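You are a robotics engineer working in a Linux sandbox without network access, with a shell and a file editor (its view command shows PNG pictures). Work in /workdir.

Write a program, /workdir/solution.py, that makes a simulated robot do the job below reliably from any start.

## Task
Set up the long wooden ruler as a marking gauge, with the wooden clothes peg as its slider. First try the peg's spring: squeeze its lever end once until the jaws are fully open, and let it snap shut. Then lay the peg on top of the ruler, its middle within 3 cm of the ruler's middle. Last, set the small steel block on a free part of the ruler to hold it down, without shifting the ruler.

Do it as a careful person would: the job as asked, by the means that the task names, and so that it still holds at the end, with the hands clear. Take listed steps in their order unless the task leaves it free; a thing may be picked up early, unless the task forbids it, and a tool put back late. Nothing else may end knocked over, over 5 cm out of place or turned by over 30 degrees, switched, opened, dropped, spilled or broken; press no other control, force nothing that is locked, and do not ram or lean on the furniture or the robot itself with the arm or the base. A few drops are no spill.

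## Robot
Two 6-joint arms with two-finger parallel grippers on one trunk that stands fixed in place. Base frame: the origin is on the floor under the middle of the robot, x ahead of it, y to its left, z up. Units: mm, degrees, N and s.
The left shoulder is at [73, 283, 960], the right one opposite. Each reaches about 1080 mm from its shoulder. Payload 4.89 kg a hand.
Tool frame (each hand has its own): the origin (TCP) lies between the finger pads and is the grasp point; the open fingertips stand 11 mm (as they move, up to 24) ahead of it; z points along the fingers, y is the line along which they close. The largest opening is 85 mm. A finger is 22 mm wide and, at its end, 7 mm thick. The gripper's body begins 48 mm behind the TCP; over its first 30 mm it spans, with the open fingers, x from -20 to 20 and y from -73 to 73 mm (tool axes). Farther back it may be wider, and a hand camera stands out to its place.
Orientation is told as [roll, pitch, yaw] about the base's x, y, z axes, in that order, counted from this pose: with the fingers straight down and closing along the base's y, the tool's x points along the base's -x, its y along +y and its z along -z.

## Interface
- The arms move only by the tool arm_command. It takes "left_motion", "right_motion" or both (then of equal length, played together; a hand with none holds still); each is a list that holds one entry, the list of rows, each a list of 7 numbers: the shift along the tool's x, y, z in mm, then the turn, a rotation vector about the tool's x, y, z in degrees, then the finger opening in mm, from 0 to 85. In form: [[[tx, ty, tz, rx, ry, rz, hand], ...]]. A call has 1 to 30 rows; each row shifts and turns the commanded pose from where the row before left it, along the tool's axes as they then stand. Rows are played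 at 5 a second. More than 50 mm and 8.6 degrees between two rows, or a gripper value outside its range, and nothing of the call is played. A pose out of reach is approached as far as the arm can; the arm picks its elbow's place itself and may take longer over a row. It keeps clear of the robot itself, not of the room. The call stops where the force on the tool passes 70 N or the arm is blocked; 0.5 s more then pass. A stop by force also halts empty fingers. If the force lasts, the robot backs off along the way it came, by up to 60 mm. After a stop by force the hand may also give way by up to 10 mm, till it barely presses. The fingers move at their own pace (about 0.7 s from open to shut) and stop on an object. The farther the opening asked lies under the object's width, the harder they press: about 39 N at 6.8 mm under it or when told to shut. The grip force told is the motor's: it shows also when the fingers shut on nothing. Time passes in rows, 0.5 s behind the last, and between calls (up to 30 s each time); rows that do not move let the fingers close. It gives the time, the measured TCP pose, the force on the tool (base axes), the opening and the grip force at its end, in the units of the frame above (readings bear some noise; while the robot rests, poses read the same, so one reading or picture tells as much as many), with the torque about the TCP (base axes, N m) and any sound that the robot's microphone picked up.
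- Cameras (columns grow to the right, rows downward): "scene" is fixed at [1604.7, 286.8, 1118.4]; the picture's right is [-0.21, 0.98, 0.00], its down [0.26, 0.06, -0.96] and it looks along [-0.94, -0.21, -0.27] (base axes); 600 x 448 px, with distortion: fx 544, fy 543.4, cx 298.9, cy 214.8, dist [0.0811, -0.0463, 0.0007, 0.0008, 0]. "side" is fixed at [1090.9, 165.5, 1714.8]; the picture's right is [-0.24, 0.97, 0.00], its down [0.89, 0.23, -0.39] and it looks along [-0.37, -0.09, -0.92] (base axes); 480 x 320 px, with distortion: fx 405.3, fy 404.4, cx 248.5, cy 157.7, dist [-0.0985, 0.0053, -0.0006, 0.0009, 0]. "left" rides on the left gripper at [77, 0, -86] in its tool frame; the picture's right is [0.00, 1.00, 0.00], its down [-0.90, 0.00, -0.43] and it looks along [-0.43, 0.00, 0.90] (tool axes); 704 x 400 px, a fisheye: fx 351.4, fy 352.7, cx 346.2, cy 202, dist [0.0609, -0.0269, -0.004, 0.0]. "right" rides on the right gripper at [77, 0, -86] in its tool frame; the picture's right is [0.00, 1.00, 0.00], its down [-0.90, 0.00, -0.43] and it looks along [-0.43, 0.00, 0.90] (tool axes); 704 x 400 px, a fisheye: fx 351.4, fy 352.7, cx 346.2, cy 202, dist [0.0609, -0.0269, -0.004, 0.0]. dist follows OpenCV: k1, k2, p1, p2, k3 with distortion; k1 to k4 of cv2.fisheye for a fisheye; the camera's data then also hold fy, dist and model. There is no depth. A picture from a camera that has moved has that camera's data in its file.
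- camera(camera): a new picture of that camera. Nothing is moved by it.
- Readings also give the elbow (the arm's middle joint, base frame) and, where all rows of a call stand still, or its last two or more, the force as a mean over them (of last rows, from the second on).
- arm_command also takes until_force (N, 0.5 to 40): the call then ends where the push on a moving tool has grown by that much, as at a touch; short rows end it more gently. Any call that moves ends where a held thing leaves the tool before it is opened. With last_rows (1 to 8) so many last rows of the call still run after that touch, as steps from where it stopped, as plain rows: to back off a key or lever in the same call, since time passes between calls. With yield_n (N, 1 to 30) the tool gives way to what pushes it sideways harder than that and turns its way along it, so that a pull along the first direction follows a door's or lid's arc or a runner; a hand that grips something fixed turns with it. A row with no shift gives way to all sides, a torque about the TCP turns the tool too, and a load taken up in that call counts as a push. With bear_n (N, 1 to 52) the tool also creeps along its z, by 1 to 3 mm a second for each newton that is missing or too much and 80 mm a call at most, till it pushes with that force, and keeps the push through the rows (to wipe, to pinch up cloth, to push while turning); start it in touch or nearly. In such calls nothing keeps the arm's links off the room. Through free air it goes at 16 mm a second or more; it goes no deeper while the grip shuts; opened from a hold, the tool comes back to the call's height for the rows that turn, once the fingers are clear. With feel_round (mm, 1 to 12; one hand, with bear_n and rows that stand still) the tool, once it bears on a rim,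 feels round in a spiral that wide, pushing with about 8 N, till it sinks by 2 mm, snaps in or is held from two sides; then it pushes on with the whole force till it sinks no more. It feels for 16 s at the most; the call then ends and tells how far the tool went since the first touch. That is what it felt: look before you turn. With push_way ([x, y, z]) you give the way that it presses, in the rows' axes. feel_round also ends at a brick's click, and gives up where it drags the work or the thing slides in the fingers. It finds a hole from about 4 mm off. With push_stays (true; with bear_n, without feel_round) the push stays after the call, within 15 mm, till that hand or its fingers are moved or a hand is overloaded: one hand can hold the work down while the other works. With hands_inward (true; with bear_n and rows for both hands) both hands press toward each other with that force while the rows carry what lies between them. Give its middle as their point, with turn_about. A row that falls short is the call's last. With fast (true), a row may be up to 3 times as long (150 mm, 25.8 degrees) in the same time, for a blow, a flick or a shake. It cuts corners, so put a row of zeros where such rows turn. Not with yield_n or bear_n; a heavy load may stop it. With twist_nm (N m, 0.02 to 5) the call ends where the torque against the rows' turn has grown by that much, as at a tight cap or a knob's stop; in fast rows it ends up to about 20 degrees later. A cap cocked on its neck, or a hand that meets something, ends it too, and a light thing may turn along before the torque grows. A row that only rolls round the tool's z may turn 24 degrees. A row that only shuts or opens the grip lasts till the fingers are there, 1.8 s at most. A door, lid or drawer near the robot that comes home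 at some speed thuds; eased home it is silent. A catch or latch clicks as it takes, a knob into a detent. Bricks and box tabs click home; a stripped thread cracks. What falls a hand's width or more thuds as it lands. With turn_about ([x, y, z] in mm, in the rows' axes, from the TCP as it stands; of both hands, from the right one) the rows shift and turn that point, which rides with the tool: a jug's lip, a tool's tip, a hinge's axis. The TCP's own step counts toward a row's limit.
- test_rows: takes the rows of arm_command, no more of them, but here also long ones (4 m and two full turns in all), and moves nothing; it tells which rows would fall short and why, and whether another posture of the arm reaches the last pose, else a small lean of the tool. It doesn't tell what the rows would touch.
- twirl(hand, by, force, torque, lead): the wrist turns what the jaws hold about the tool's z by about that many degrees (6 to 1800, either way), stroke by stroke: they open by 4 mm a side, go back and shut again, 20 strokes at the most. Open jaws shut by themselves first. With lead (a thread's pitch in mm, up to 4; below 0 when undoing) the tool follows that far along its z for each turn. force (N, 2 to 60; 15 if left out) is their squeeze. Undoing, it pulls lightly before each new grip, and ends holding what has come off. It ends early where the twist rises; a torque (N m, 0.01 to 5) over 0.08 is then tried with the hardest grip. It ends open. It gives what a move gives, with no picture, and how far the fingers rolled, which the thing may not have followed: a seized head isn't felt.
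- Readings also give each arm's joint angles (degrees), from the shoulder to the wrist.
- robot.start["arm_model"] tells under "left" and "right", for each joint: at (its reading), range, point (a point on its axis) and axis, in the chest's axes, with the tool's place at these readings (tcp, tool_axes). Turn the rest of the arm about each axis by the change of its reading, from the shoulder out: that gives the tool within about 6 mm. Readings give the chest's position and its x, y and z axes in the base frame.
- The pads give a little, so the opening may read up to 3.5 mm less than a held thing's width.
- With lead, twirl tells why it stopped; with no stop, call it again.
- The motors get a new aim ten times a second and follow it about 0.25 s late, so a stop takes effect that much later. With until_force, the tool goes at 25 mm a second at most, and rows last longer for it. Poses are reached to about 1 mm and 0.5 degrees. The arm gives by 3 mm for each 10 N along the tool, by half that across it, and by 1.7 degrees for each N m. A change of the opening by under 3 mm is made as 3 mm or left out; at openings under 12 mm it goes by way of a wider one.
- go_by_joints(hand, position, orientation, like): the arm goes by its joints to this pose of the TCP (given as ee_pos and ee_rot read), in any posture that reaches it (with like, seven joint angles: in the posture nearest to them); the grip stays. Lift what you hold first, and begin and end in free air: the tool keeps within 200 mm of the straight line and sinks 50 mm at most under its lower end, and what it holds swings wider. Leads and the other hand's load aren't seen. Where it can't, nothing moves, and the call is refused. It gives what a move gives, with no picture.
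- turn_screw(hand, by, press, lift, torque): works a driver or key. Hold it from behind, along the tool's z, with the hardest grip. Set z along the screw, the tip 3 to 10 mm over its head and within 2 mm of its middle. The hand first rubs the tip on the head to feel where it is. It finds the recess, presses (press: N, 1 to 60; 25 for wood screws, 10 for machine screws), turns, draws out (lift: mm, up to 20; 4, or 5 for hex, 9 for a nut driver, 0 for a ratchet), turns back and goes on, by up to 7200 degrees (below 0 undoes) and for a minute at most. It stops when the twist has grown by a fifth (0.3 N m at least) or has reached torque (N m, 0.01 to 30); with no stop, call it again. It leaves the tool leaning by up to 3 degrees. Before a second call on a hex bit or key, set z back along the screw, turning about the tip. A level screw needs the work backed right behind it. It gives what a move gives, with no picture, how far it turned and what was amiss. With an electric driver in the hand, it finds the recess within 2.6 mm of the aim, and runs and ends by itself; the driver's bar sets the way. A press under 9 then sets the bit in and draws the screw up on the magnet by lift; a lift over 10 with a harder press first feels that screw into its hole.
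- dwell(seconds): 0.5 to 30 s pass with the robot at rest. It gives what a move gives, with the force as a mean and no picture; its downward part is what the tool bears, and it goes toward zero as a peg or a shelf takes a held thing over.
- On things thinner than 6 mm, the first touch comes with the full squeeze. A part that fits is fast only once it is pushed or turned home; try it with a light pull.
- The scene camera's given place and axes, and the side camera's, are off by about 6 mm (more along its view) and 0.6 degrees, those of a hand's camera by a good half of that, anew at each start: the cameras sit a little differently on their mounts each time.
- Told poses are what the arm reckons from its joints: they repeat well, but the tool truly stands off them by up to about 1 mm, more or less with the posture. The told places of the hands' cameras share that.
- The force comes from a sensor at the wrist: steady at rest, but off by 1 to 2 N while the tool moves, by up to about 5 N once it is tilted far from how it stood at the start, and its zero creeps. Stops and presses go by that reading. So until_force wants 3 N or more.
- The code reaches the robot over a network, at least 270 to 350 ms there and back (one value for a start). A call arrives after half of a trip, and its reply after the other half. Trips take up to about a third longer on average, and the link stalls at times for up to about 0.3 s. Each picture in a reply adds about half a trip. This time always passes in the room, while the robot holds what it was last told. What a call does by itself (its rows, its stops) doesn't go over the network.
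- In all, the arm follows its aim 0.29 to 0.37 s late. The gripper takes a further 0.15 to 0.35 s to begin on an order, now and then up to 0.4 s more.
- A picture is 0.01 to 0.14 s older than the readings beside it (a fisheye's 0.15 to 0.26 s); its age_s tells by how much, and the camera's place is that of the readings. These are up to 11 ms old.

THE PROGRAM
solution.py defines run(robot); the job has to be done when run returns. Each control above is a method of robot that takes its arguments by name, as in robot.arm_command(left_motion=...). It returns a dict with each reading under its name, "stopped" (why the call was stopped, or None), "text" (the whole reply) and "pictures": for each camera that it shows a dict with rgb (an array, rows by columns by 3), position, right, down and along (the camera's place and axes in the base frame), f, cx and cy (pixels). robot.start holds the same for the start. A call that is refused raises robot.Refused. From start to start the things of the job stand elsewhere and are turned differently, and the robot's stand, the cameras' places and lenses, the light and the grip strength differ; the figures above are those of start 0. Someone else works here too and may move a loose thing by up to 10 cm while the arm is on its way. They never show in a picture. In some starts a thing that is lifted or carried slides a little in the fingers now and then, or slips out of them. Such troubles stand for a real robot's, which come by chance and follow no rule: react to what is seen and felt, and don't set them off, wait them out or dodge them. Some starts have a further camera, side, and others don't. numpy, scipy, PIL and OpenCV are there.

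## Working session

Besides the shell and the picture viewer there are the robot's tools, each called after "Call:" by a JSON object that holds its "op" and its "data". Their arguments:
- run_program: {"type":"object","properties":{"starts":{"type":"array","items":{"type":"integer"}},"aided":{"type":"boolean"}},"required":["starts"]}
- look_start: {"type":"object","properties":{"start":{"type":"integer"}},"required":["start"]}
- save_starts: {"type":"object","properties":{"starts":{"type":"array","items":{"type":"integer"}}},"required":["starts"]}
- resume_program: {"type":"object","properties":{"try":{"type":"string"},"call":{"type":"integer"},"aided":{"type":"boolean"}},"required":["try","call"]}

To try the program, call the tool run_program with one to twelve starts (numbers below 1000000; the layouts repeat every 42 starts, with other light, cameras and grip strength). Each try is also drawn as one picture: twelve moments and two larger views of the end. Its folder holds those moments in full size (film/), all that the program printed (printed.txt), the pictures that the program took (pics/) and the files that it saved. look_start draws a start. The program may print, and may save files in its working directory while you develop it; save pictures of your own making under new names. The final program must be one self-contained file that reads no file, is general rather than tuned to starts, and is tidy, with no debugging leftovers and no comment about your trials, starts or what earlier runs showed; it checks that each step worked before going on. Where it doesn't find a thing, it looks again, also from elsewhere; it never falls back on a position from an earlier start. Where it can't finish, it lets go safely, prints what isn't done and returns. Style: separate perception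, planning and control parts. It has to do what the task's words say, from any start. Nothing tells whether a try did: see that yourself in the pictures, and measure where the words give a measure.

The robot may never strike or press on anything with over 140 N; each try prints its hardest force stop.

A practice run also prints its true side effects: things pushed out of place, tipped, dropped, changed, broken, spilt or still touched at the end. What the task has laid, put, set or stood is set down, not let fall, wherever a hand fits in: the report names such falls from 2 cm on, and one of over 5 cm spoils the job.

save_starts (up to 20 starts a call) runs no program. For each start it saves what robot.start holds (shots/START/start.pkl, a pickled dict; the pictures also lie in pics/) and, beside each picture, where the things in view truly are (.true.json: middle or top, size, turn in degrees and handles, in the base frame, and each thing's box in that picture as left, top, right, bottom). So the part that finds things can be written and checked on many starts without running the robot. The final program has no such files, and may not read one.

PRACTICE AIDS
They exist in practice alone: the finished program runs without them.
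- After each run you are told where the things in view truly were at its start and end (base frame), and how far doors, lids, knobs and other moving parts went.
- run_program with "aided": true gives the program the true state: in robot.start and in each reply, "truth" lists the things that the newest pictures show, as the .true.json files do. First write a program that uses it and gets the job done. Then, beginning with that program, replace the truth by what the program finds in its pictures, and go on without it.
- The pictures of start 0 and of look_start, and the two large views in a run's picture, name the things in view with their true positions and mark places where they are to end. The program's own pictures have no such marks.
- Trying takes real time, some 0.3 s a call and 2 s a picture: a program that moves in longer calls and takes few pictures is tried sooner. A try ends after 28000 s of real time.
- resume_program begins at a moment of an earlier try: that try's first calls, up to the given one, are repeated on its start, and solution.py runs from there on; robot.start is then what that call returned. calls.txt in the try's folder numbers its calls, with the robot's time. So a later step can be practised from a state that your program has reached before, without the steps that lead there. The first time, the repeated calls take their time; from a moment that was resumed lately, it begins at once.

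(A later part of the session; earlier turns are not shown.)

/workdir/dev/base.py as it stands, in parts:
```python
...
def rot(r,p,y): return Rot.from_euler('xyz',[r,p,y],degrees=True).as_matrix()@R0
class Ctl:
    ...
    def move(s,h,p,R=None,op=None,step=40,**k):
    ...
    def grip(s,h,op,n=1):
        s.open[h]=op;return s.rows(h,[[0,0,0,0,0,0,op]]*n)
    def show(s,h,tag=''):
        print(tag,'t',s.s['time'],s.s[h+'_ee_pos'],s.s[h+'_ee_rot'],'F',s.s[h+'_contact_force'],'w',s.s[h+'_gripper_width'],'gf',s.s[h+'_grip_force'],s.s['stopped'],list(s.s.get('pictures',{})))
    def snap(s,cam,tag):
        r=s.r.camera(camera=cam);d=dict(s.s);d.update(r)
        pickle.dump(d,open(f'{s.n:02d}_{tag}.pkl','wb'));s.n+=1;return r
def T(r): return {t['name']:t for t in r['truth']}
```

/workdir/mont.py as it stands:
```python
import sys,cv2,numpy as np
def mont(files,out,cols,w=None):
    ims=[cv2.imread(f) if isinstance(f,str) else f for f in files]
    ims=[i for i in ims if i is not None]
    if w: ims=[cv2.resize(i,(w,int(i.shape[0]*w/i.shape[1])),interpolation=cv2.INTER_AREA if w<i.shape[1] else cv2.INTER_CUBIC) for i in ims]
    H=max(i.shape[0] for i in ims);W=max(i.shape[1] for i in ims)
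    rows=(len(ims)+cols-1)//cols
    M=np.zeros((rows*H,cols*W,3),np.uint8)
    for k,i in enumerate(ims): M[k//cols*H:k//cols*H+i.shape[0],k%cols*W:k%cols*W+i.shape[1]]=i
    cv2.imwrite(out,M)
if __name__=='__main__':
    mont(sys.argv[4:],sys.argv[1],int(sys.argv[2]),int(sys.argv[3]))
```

```bash
cd /workdir; ls runs/005_start2 runs/005_start2/pics; head -50 runs/005_start2/printed.txt | cut -c1-330; head -12 runs/005_start2/calls.txt | cut -c1-200; python3 mont.py v/a.png 2 704 $(ls runs/005_start2/pics/*.png | head -6)
```

```text
runs/005_start2:
00_look.pkl
01_peg900.pkl
02_peg860y90.pkl
03_peg810y90.pkl
04_peg810y-90.pkl
05_block850.pkl
06_touch85.pkl
07_touch60.pkl
08_touch40.pkl
09_touch25.pkl
10_touch12.pkl
11_touch0.pkl
calls.txt
film
film.png
pics
printed.txt
solution.py

runs/005_start2/pics:
000_left.json
000_left.png
000_right.json
000_right.png
000_scene.json
000_scene.png
000_side.json
000_side.png
002_right.json
002_right.png
004_right.json
004_right.png
007_right.json
007_right.png
009_right.json
009_right.png
013_right.json
013_right.png
016_right.json
016_right.png
022_right.json
022_right.png
028_right.json
028_right.png
034_right.json
034_right.png
040_right.json
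040_right.png
046_right.json
046_right.png
052_right.json
052_right.png
look t 2.1 [760.6, -199.2, 1080.5] [0.1, 10.0, 0.0] F [0.5, -0.5, 0.4] w 85.2 gf 0.0 None []
time: 2.1
left_ee_pos: [620.3, 213.7, 1059.6]
left_ee_rot: [0.0, 0.0, 0.0]
left_contact_force: [0.3, 0.5, -0.6]
left_wrist_torque: [-0.08, 0.03, 0.01]
left_gripper_width: 85.2
left_grip_force: 0.1
left_joint angles: [7.3, 13.1, 0.0, 87.5, 100.6, 90.0, 7.3]
left_elbow: [155.2, 401.0, 1374.0]
right_ee_pos: [760.6, -199.2, 1080.5]
right_ee_rot: [0.1, 10.0, 0.0]
right_contact_force: [0.5, -0.5, 0.4]
right_wrist_torque: [0.04, 0.04, -0.03]
right_gripper_width: 85.2
right_grip_force: 0.0
right_joint angles: [6.5, 40.4, 0.0, 41.9, 72.4, 88.8, 6.4]
right_elbow: [332.9, -381.9, 1284.0]
right joints allow a turn about the tool's z of: [160.0, -180.0]
chest position: [0.4, 0.0, 959.9]
chest axes: [[1.0, 0.0002, -0.0003], [-0.0002, 1.0, -0.0001], [0.0003, 0.0001, 1.0]]
['stopped', 'text', 'time', 'left_ee_pos', 'left_ee_rot', 'left_contact_force', 'left_wrist_torque', 'left_gripper_width', 'left_grip_force', 'left_joint angles', 'left_elbow', 'right_ee_pos', 'right_ee_rot', 'right_contact_force', 'right_wrist_torque', 'right_gripper_width', 'right_grip_force', 'right_joint angles', 'right_elbo
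taken ['stopped', 'text', 'taken', 'truth', 'pictures']
over t 4.7 [806.1, -199.8, 900.8] [-0.2, 0.1, 0.0] F [-0.2, 0.0, 0.3] w 85.2 gf 0.0 None []
over t 8.6 [807.3, -198.9, 858.6] [0.0, 0.1, 90.0] F [0.2, -0.8, 0.2] w 85.2 gf 0.1 None []
over t 11.1 [807.5, -178.7, 810.4] [-0.2, -0.3, 89.9] F [0.4, -0.7, -0.1] w 40.4 gf 0.1 None []
over t 18.6 [806.7, -178.8, 810.5] [-0.3, 0.0, -90.1] F [0.1, -0.2, 0.3] w 40.4 gf 0.1 None []
over t 22.6 [881.8, -106.4, 850.6] [0.2, -0.2, 0.0] F [-0.2, -0.3, -0.1] w 84.8 gf 0.0 None []
grip t 26.6 [779.8, -330.4, 809.9] [0.0, 0.0, 0.0] F [0.1, 0.4, -0.2] w 84.8 gf 0.1 None []
touch85 t 31.9 [780.0, -330.1, 771.2] [0.0, 0.0, 0.0] F [-0.3, 0.2, 1.6] w 85.2 gf 0.2 stopped in row 22 (right hand): the force on the tool changed by as much as was asked; the commanded pose now lies on the row's line, as far along as the tool got []
['time: 31.9', 'left_ee_pos: [620.2, 213.3, 1059.7]', 'left_ee_rot: [0.0, 0.0, 0.0]']
dwell t 33.3 [780.0, -330.1, 771.3] [0.0, 0.0, 0.0] F [0.0, -0.1, 1.0] w 85.2 gf 0.0 None []
up t 35.0 [779.8, -330.2, 799.3] [0.0, 0.0, 0.0] F [-0.1, -0.3, -0.2] w 84.8 gf 0.0 None []
grip t 36.8 [779.7, -330.1, 799.6] [0.0, 0.0, 0.0] F [-0.3, -0.1, -0.1] w 60.0 gf 0.0 None []
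touch60 t 40.3 [779.2, -329.8, 779.0] [0.0, 0.0, 0.0] F [-0.3, -0.2, 0.6] w 60.0 gf 0.2 stopped in row 13 (right hand): the force on the tool changed by as much as was asked; the commanded pose now lies on the row's line, as far along as the tool got []
['time: 40.3', 'left_ee_pos: [620.3, 213.3, 1059.6]', 'left_ee_rot: [0.0, 0.0, 0.0]']
dwell t 41.7 [779.2, -329.8, 779.0] [0.0, 0.0, 0.0] F [0.3, -0.6, 0.1] w 60.0 gf 0.0 None []
up t 43.4 [781.2, -330.4, 799.6] [0.0, 0.0, 0.0] F [-0.6, -0.5, 0.2] w 60.0 gf 0.0 None []
grip t 44.9 [780.7, -330.5, 799.6] [0.0, 0.0, 0.0] F [-0.2, 0.1, -0.1] w 40.0 gf 0.1 None []
touch40 t 47.9 [780.5, -330.4, 782.5] [0.0, 0.0, 0.0] F [0.5, -0.2, 1.5] w 40.0 gf 0.3 stopped in row 11 (right hand): the force on the tool changed by as much as was asked; the commanded pose now lies on the row's line, as far along as the tool got []
['time: 47.9', 'left_ee_pos: [620.3, 213.3, 1059.7]', 'left_ee_rot: [0.0, 0.0, 0.0]']
dwell t 49.3 [780.6, -330.4, 782.5] [0.0, 0.0, 0.0] F [0.6, 0.0, 0.7] w 40.0 gf 0.0 None []
up t 51.0 [779.9, -330.0, 799.6] [0.0, 0.0, -0.1] F [0.2, -0.8, -0.7] w 40.0 gf 0.1 None []
grip t 52.8 [779.8, -329.7, 800.0] [0.0, 0.0, 0.0] F [0.2, -0.3, -0.5] w 24.8 gf 0.0 None []
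touch25 t 55.8 [779.9, -329.7, 784.1] [0.0, 0.0, 0.0] F [0.0, -0.1, 1.5] w 24.8 gf 0.1 stopped in row 11 (right hand): the force on the tool changed by as much as was asked; the commanded pose now lies on the row's line, as far along as the tool got []
['time: 55.8', 'left_ee_pos: [620.3, 213.3, 1059.6]', 'left_ee_rot: [0.0, 0.0, 0.0]']
dwell t 57.2 [780.0, -329.7, 784.1] [0.0, 0.0, 0.0] F [0.0, 0.0, 0.5] w 24.8 gf 0.1 None []
up t 59.0 [779.9, -329.7, 799.4] [0.0, 0.0, 0.0] F [0.3, -0.5, 0.1] w 24.8 gf 0.1 None []
grip t 60.6 [779.8, -329.7, 799.6] [0.0, 0.0, 0.0] F [0.4, -0.1, 0.1] w 12.0 gf 0.1 None []
touch12 t 63.5 [780.0, -330.0, 784.4] [0.0, 0.0, 0.0] F [0.0, -0.6, 0.7] w 12.0 gf 0.6 stopped in row 10 (right hand): the force on the tool changed by as much as was asked; the commanded pose now lies on the row's line, as far along as the tool got []
1 2.1 s arm_command
2 2.5 s camera
3 4.7 s arm_command
4 5.0 s camera
5 8.6 s arm_command
6 9.0 s camera
7 11.1 s arm_command
8 11.5 s camera
9 15.3 s arm_command
10 18.6 s arm_command
11 19.0 s camera
12 22.6 s arm_command
```

View /workdir/v/a.png

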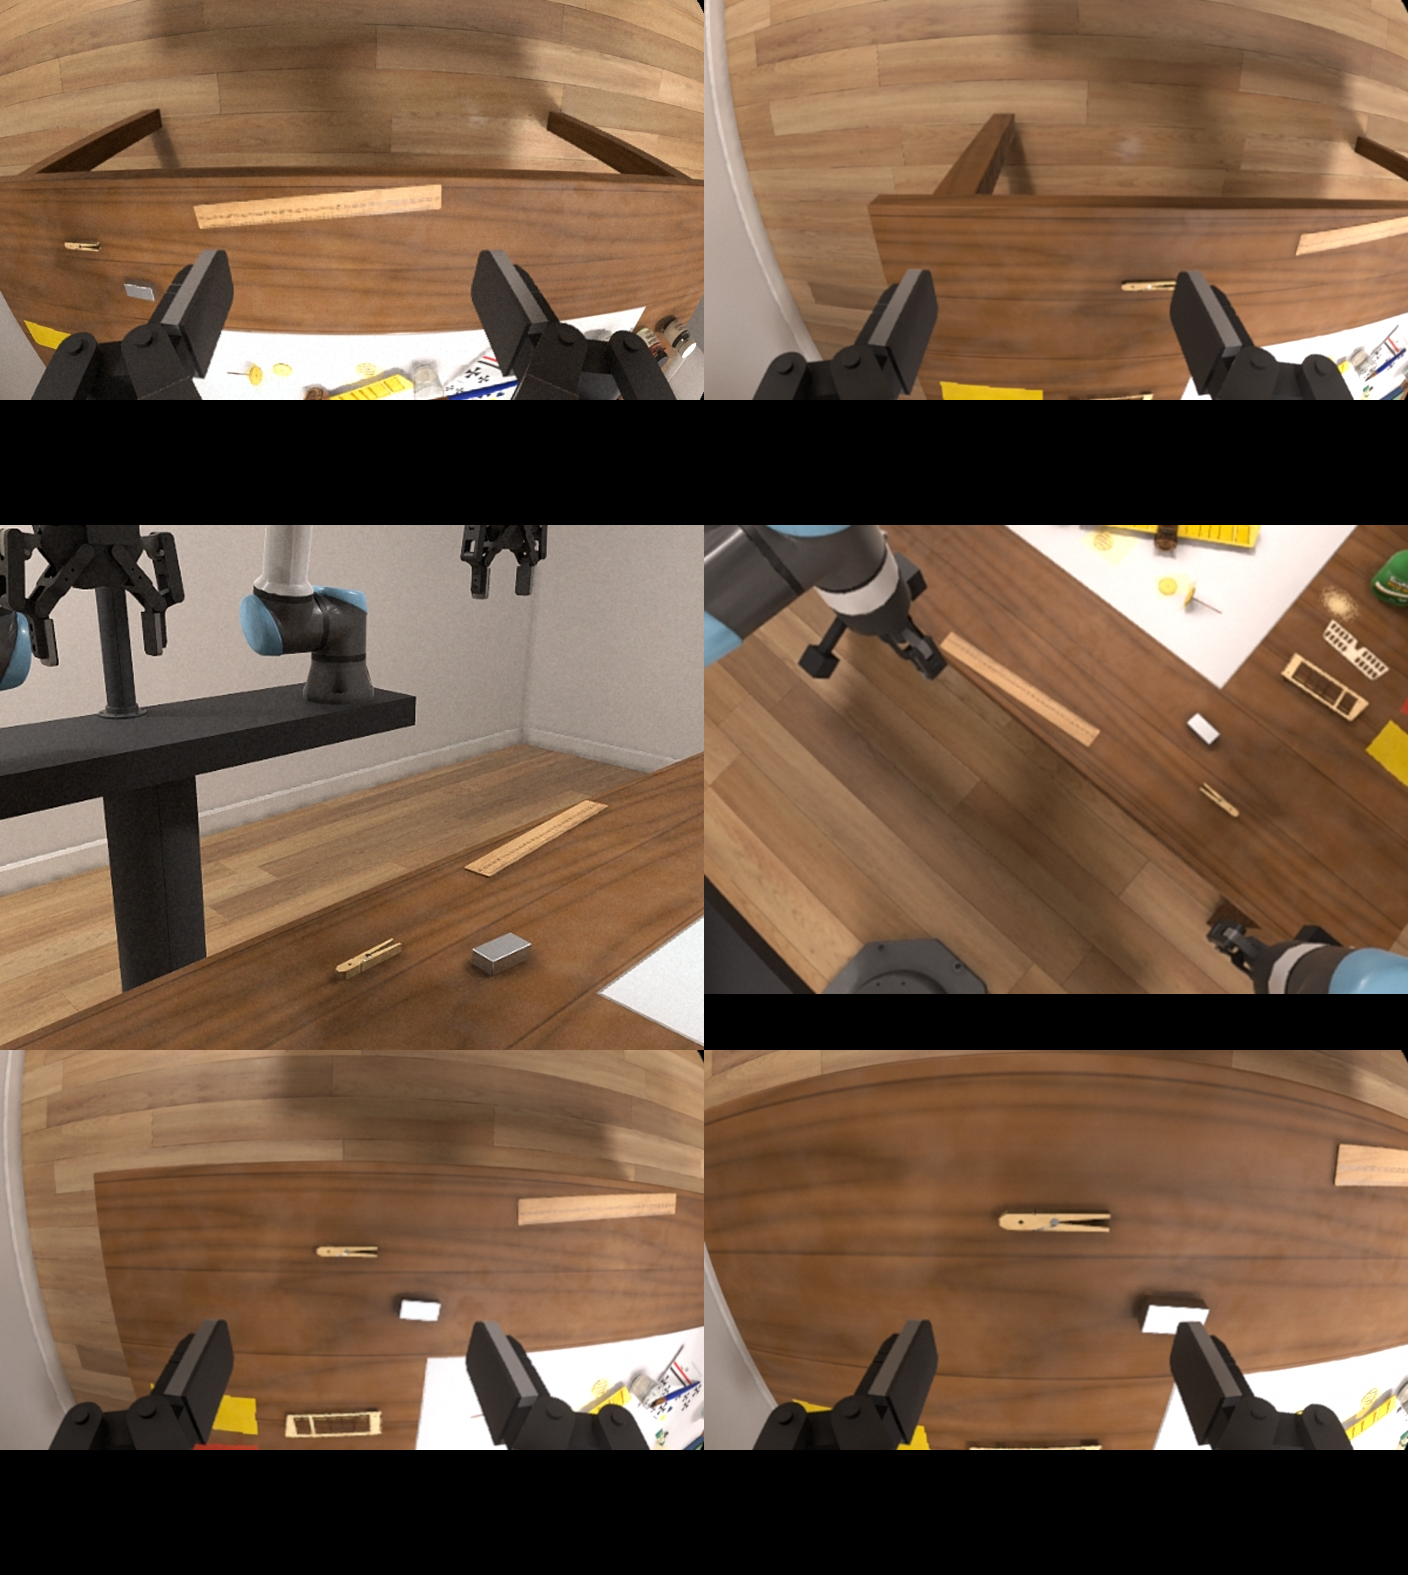

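```bash
cd /workdir; python3 mont.py v/a.png 2 704 runs/005_start2/pics/{007,009,013,016,022,046}_right.png; cat > camoff.py <<'E'
import pickle,numpy as np,sys
sys.path.insert(0,'dev')
from base import *
for k in range(12):
    s=pickle.load(open(f'shots/{k}/start.pkl','rb'))
    for h in('left','right'):
        p=s['pictures'][h];R=rot(*s[h+'_ee_rot'])
        print(k,h,(R.T@(p['position']-s[h+'_ee_pos'])).round(1),(R.T@p['along']).round(3),(R.T@p['right']).round(3),p['f'],p['cx'],p['cy'],p['dist'],p['rgb'].shape)
E
python3 camoff.py
```

```text
0 left [ 76.9   0.2 -86.4] [-0.43  -0.001  0.903] [0.001 1.    0.002] 351.4 346.2 202.0 [ 0.0609 -0.0269 -0.004   0.    ] (400, 704, 3)
0 right [ 76.9  -0.1 -86. ] [-0.43  -0.001  0.903] [0.001 1.    0.002] 351.4 346.2 202.0 [ 0.0609 -0.0269 -0.004   0.    ] (400, 704, 3)
1 left [ 76.9   0.4 -86.5] [-0.431  0.     0.902] [-0.001  1.    -0.001] 351.4 346.2 202.0 [ 0.0609 -0.0269 -0.004   0.    ] (400, 704, 3)
1 right [ 76.9  -0.3 -86.1] [-0.43   0.001  0.903] [-0.001  1.    -0.001] 351.4 346.2 202.0 [ 0.0609 -0.0269 -0.004   0.    ] (400, 704, 3)
2 left [ 76.9  -0.6 -86.4] [-0.43  -0.001  0.903] [-0.001  1.     0.001] 351.4 346.2 202.0 [ 0.0609 -0.0269 -0.004   0.    ] (400, 704, 3)
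2 right [ 76.8   0.1 -85.9] [-0.43  -0.     0.903] [-0.  1.  0.] 351.4 346.2 202.0 [ 0.0609 -0.0269 -0.004   0.    ] (400, 704, 3)
3 left [ 76.6   0.  -86.4] [-0.43   0.     0.903] [0. 1. 0.] 351.4 346.2 202.0 [ 0.0609 -0.0269 -0.004   0.    ] (400, 704, 3)
3 right [ 76.9   0.3 -86.2] [-0.429  0.001  0.903] [-0.     1.    -0.001] 351.4 346.2 202.0 [ 0.0609 -0.0269 -0.004   0.    ] (400, 704, 3)
4 left [ 76.6   0.3 -86.4] [-0.431  0.001  0.903] [-0.001  1.    -0.001] 351.4 346.2 202.0 [ 0.0609 -0.0269 -0.004   0.    ] (400, 704, 3)
4 right [ 77.2  -0.1 -85.8] [-0.431  0.002  0.902] [-0.     1.    -0.002] 351.4 346.2 202.0 [ 0.0609 -0.0269 -0.004   0.    ] (400, 704, 3)
5 left [ 77.2  -0.5 -86.5] [-0.43  -0.001  0.903] [-0.001  1.     0.001] 351.4 346.2 202.0 [ 0.0609 -0.0269 -0.004   0.    ] (400, 704, 3)
5 right [ 76.5   0.3 -86.1] [-0.43  -0.001  0.903] [-0.001  1.     0.001] 351.4 346.2 202.0 [ 0.0609 -0.0269 -0.004   0.    ] (400, 704, 3)
6 left [ 77.2   0.4 -86.3] [-0.431  0.001  0.902] [-0.     1.    -0.002] 351.4 346.2 202.0 [ 0.0609 -0.0269 -0.004   0.    ] (400, 704, 3)
6 right [ 76.4  -0.1 -86.2] [-0.431  0.002  0.902] [-0.     1.    -0.002] 351.4 346.2 202.0 [ 0.0609 -0.0269 -0.004   0.    ] (400, 704, 3)
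7 left [ 77.1  -0.1 -86.5] [-0.431  0.     0.902] [-0.  1. -0.] 351.4 346.2 202.0 [ 0.0609 -0.0269 -0.004   0.    ] (400, 704, 3)
7 right [ 76.5   0.  -86. ] [-0.431 -0.001  0.902] [-0.001  1.     0.   ] 351.4 346.2 202.0 [ 0.0609 -0.0269 -0.004   0.    ] (400, 704, 3)
8 left [ 77.1   0.3 -86. ] [-0.431 -0.002  0.902] [-0.003  1.     0.001] 351.4 346.2 202.0 [ 0.0609 -0.0269 -0.004   0.    ] (400, 704, 3)
8 right [ 76.6  -0.5 -86.3] [-0.431 -0.001  0.902] [-0.002  1.     0.   ] 351.4 346.2 202.0 [ 0.0609 -0.0269 -0.004   0.    ] (400, 704, 3)
9 left [ 76.5   0.5 -86.3] [-0.43  -0.     0.903] [-0.  1.  0.] 351.4 346.2 202.0 [ 0.0609 -0.0269 -0.004   0.    ] (400, 704, 3)
9 right [ 77.1  -0.3 -85.9] [-0.429 -0.     0.903] [-0.  1.  0.] 351.4 346.2 202.0 [ 0.0609 -0.0269 -0.004   0.    ] (400, 704, 3)
10 left [ 77.1   0.4 -86.5] [-0.431  0.     0.902] [-0.001  1.    -0.001] 351.4 346.2 202.0 [ 0.0609 -0.0269 -0.004   0.    ] (400, 704, 3)
10 right [ 76.6   0.3 -86.2] [-0.43   0.     0.902] [-0.     1.    -0.001] 351.4 346.2 202.0 [ 0.0609 -0.0269 -0.004   0.    ] (400, 704, 3)
11 left [ 76.5  -0.2 -86.5] [-0.431  0.001  0.902] [ 0.     1.    -0.001] 351.4 346.2 202.0 [ 0.0609 -0.0269 -0.004   0.    ] (400, 704, 3)
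11 right [ 77.1   0.  -86.1] [-0.431  0.002  0.903] [ 0.001  1.    -0.002] 351.4 346.2 202.0 [ 0.0609 -0.0269 -0.004   0.    ] (400, 704, 3)
```

View /workdir/v/a.png

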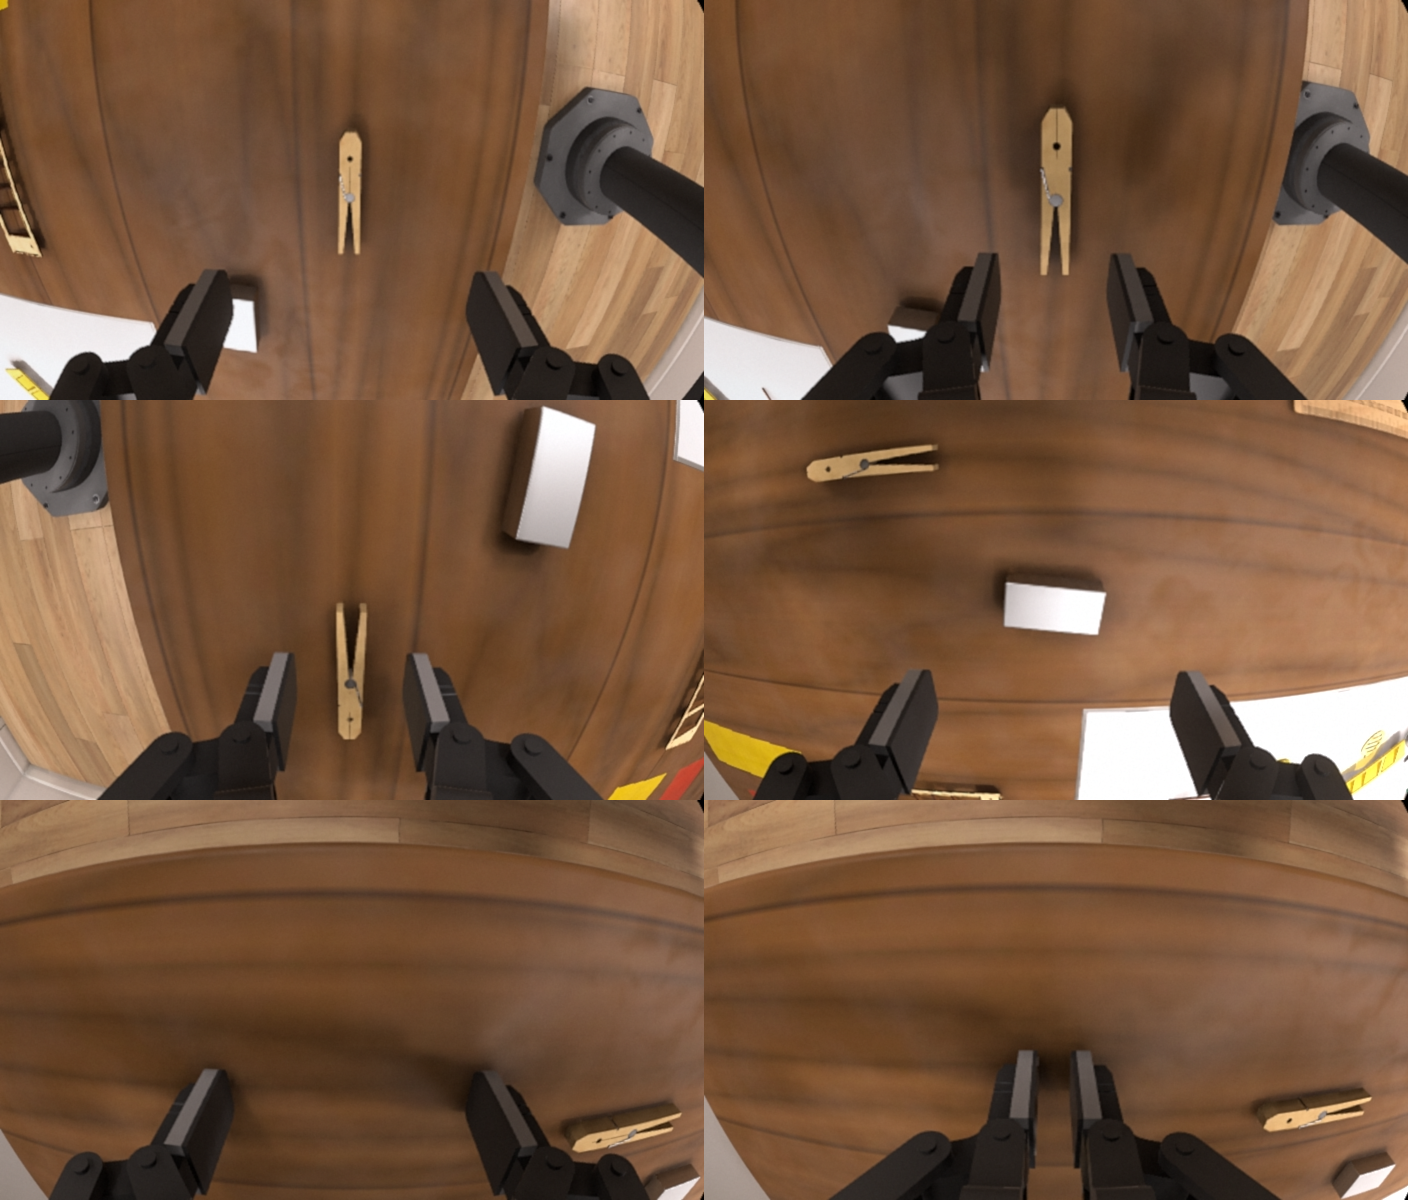

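```bash
cd /workdir; cat dev/base.py - > solution.py <<'E'
def tip(w): return -32.9+np.sqrt(57.15**2-(w/2-6.3)**2)
def run(robot):
    c=Ctl(robot);t=T(robot.start);h='right'
    def st(tag):
        t=T(c.snap(h,tag));c.show(h,tag);print('    ',[(n,t[n]['centre'],t[n].get('yaw'),t[n].get('tilt'),t[n].get('now')) for n in t if 'peg' in n],[l for l in c.s['text'].split('\n') if 'ound' in l or 'heard' in l]);return t
    pg=np.array(t['clothes peg lever']['pivot'])
    c.move(h,[pg[0],pg[1]+36,830],rot(0,0,90),op=30);t=st('over');pg=np.array(t['clothes peg lever']['pivot'])
    for d in (36,30):
        c.move(h,[pg[0],pg[1]+d,786],rot(0,0,90),step=10);c.move(h,[pg[0],pg[1]+d,786],rot(0,0,90),step=10);st('down')
        c.grip(h,0);st('squeezed');c.s=robot.dwell(seconds=1);st('squeezed2')
        c.grip(h,30);t=st('released');print(c.s['text']);pg=np.array(t['clothes peg lever']['pivot'])
    c.move(h,[pg[0],pg[1]-5,786],rot(0,0,90),step=10);st('mid')
    c.grip(h,0);st('held')
    c.move(h,[pg[0],pg[1]-5,816],rot(0,0,90),step=10);st('lifted')
    c.move(h,[pg[0],pg[1]-5,780],rot(0,0,90),step=2,until_force=3);st('put')
    c.grip(h,30);t=st('released');pg=np.array(t['clothes peg lever']['pivot'])
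    c.move(h,[pg[0],pg[1],840],rot(0,0,90),op=85)
    R=rot(0,-25,0);corner=np.array([pg[0]-4,pg[1],761.5]);p=corner-R@[11,0,tip(70)]
    c.move(h,p+[0,0,40],R);c.move(h,p,R,step=10);c.move(h,p,R,step=10);st('enddown')
    c.grip(h,60);st('endheld')
    c.move(h,p+[0,0,30],R,step=10);st('endlift')
    c.move(h,p+[-30,0,30],R,step=10);c.move(h,p+[-30,0,-5],R,step=2,until_force=3);st('endput')
    c.grip(h,85);st('endrel');c.move(h,p+[-30,0,60],R);st('end')
E
```

```text
(no output)
```

Call:
{"op": "run_program", "data": {"starts": [2], "aided": true}}

```text
start 2: the program ran to its end; ended at 63 s after 46 calls; force stops 0; side effects: none; picture: runs/006_start2/film.png
truly, at the start (base frame, mm): clothes peg lever middle [810.0, -203.0, 764.0], turned to -0.0 degrees (shut 0.0, open 14.0); clothes peg middle [804.0, -199.0, 764.0], turned -90.0 degrees; ruler middle [740.0, 173.0, 761.0], turned -84.0 degrees; steel block middle [882.0, -106.0, 767.0], turned -6.0 degrees
truly, at the end (base frame, mm): clothes peg lever middle [780.0, -202.0, 764.0], turned to -0.0 degrees (shut 0.0, open 14.0); clothes peg middle [774.0, -199.0, 764.0], turned -90.0 degrees; ruler middle [740.0, 173.0, 761.0], turned -84.0 degrees; steel block middle [882.0, -106.0, 767.0], turned -6.0 degrees; wing frame middle [1080.0, -220.0, 762.0], turned -86.0 degrees; cocktail stick middle [1067.0, 29.0, 769.0], turned 17.0 degrees; wing tissue middle [1070.0, -425.0, 760.0], its own corners [[1038.0, -335.0, 760.0], [1028.0, -510.0, 760.0], [1102.0, -514.0, 760.0], [1112.0, -339.0, 760.0]], 100% lying open; tissue scrap middle [1055.0, 59.0, 780.0], its own corners [[1028.0, 46.0, 793.0], [1080.0, 63.0, 801.0], [1079.0, 77.0, 768.0], [1029.0, 61.0, 761.0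]], 41% lying open; wheel on a stick middle [1057.0, 58.0, 776.0], turned 17.0 degrees; tailplane frame middle [1175.0, -220.0, 761.0], turned -95.0 degrees; wheel middle [1056.0, 103.0, 761.0], turned -70.0 degrees; tissue scrap middle [1064.0, 96.0, 762.0], its own corners [[1053.0, 132.0, 762.0], [1024.0, 99.0, 761.0], [1081.0, 62.0, 760.0], [1100.0, 92.0, 761.0]], 100% lying open
truly, parts that move: clothes peg lever turns from 0 (shut) to 14 (open) degrees: -0 at the start, -0 to 14 on the way, -0 at the end
othes peg lever', [809.0, -203.0, 764.0], None, None, -0.0), ('clothes peg', [803.0, -199.0, 764.0], -90.0, 0, None)] []
lifted t 30.5 [805.5, -204.3, 816.6] [0.0, -0.1, 89.9] F [-0.2, -0.3, -0.1] w 11.2 gf 31.2 None []
     [('clothes peg lever', [809.0, -203.0, 795.0], None, None, -0.0), ('clothes peg', [802.0, -199.0, 795.0], -90.0, 0, None)] []
put t 35.6 [805.6, -204.3, 786.1] [0.0, -0.1, 89.9] F [0.0, 0.4, 1.0] w 11.2 gf 31.5 stopped in row 18 (right hand): the force on the tool changed by as much as was asked; the commanded pose now lies on the row's line, as far along as the tool got []
     [('clothes peg lever', [809.0, -203.0, 764.0], None, None, -0.0), ('clothes peg', [803.0, -199.0, 764.0], -90.0, 0, None)] []
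released t 37.9 [805.6, -204.3, 786.1] [0.0, -0.1, 89.9] F [-0.1, 0.0, 0.7] w 30.4 gf 0.0 None []
     [('clothes peg lever', [809.0, -203.0, 764.0], None, None, -0.0), ('clothes peg', [803.0, -199.0, 764.0], -90.0, 0, None)] []
enddown t 47.0 [804.5, -198.5, 780.4] [0.4, -25.0, -0.3] F [-0.1, -0.1, -1.2] w 85.2 gf 0.1 None []
     [('clothes peg lever', [809.0, -203.0, 764.0], None, None, -0.0), ('clothes peg', [803.0, -199.0, 764.0], -90.0, 0, None)] []
endheld t 49.2 [804.6, -198.7, 780.4] [0.4, -25.0, -0.3] F [0.1, 0.0, -1.1] w 72.0 gf 31.8 None []
     [('clothes peg lever', [809.0, -202.0, 764.0], None, None, -0.0), ('clothes peg', [803.0, -199.0, 764.0], -90.0, 0, None)] []
endlift t 51.5 [804.8, -199.0, 811.0] [0.0, -24.7, -0.2] F [-0.9, -0.2, -1.3] w 72.0 gf 31.5 None []
     [('clothes peg lever', [809.0, -202.0, 795.0], None, None, -0.0), ('clothes peg', [803.0, -199.0, 795.0], -90.0, 0, None)] []
endput t 58.0 [775.9, -198.8, 780.3] [0.3, -25.5, -0.3] F [-0.4, -0.1, -0.3] w 72.0 gf 31.7 stopped in row 18 (right hand): the force on the tool changed by as much as was asked; the commanded pose now lies on the row's line, as far along as the tool got []
     [('clothes peg lever', [780.0, -202.0, 764.0], None, None, -0.0), ('clothes peg', [774.0, -199.0, 764.0], -90.0, 0, None)] []
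endrel t 60.1 [776.0, -198.7, 780.4] [0.3, -25.4, -0.3] F [-0.4, 0.1, -0.9] w 85.2 gf 0.0 None []
     [('clothes peg lever', [780.0, -202.0, 764.0], None, None, -0.0), ('clothes peg', [774.0, -199.0, 764.0], -90.0, 0, None)] []
end t 62.1 [775.2, -199.3, 841.2] [-0.2, -24.7, 0.4] F [-0.2, -0.5, -1.5] w 85.2 gf 0.0 None []
     [('clothes peg lever', [780.0, -202.0, 764.0], None, None, -0.0), ('clothes peg', [774.0, -199.0, 764.0], -90.0, 0, None)] []
```

```bash
cd /workdir; grep -A1 -E "^(over|down|squeezed|released|mid|held)" runs/006_start2/printed.txt | sed "s/clothes peg//g; s/None, //g" | grep -v "^--" | head -24; grep -iE "sound|heard|click|snap" runs/006_start2/printed.txt; python3 - <<'E'
import pickle,glob,cv2
from mont import mont
ims=[]
for f in sorted(glob.glob('runs/006_start2/*.pkl')):
    if any(k in f for k in('01_','02_','06_','10_','11_','endheld')):
        im=pickle.load(open(f,'rb'))['pictures']['right']['rgb'][:,:,::-1]
        ims.append(im[40:380,200:500].copy())
mont(ims,'v/a.png',6,320)
E
```

```text
over t 3.2 [807.4, -162.5, 830.5] [0.1, 0.0, 90.1] F [0.2, -0.4, 0.5] w 30.4 gf 0.0 None []
     [(' lever', [810.0, -203.0, 764.0], -0.0), ('', [804.0, -199.0, 764.0], -90.0, 0, None)] []
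down t 7.0 [807.4, -163.0, 785.4] [0.0, -0.1, 89.9] F [0.5, -0.4, 0.4] w 30.4 gf 0.1 None []
     [(' lever', [810.0, -203.0, 764.0], -0.0), ('', [804.0, -199.0, 764.0], -90.0, 0, None)] []
squeezed t 9.3 [807.4, -163.0, 785.3] [0.0, -0.1, 89.9] F [0.3, -0.5, 0.3] w 5.6 gf 31.5 None []
     [(' lever', [811.0, -203.0, 764.0], 14.0), ('', [804.0, -199.0, 765.0], -97.0, 0, None)] ['heard: thud']
squeezed2 t 11.7 [807.4, -163.0, 785.3] [0.0, -0.1, 89.9] F [0.3, -0.4, 0.6] w 5.6 gf 31.6 None []
     [(' lever', [811.0, -203.0, 764.0], 14.0), ('', [804.0, -199.0, 765.0], -97.0, 0, None)] []
released t 14.0 [807.4, -163.0, 785.3] [0.0, -0.1, 89.9] F [0.2, -0.4, 0.5] w 30.0 gf 0.1 None []
     [(' lever', [810.0, -203.0, 764.0], -0.0), ('', [804.0, -199.0, 764.0], -90.0, 0, None)] []
down t 16.9 [806.4, -168.9, 786.2] [-0.1, -0.1, 89.9] F [0.4, -0.2, 0.5] w 30.0 gf 0.0 None []
     [(' lever', [810.0, -203.0, 764.0], -0.0), ('', [804.0, -199.0, 764.0], -90.0, 0, None)] []
squeezed t 19.0 [806.3, -168.8, 786.1] [-0.4, 0.2, 90.4] F [0.7, -0.4, -0.1] w 6.8 gf 31.4 None []
     [(' lever', [810.0, -203.0, 764.0], 14.0), ('', [803.0, -199.0, 764.0], -97.0, 0, None)] ['heard: thud']
squeezed2 t 21.5 [806.3, -168.8, 786.1] [-0.4, 0.2, 90.4] F [0.3, -0.3, -0.1] w 6.8 gf 31.7 None []
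     [(' lever', [810.0, -203.0, 764.0], 14.0), ('', [803.0, -199.0, 764.0], -97.0, 0, None)] []
released t 23.8 [806.3, -168.8, 786.0] [-0.4, 0.3, 90.4] F [0.5, -0.4, -0.2] w 30.4 gf 0.1 None []
     [(' lever', [810.0, -203.0, 764.0], -0.0), ('', [803.0, -199.0, 764.0], -89.0, 0, None)] []
mid t 26.1 [806.3, -203.6, 786.3] [0.0, -0.1, 90.0] F [-0.3, 0.0, 0.0] w 30.4 gf 0.1 None []
     [(' lever', [810.0, -203.0, 764.0], -0.0), ('', [803.0, -199.0, 764.0], -89.0, 0, None)] []
held t 28.4 [806.1, -203.7, 786.2] [0.3, 0.3, 90.0] F [-0.3, -0.2, -0.3] w 11.2 gf 32.1 None []
     [(' lever', [809.0, -203.0, 764.0], -0.0), ('', [803.0, -199.0, 764.0], -90.0, 0, None)] []
released t 37.9 [805.6, -204.3, 786.1] [0.0, -0.1, 89.9] F [-0.1, 0.0, 0.7] w 30.4 gf 0.0 None []
     [(' lever', [809.0, -203.0, 764.0], -0.0), ('', [803.0, -199.0, 764.0], -90.0, 0, None)] []
     [('clothes peg lever', [811.0, -203.0, 764.0], None, None, 14.0), ('clothes peg', [804.0, -199.0, 765.0], -97.0, 0, None)] ['heard: thud']
     [('clothes peg lever', [810.0, -203.0, 764.0], None, None, 14.0), ('clothes peg', [803.0, -199.0, 764.0], -97.0, 0, None)] ['heard: thud']
```

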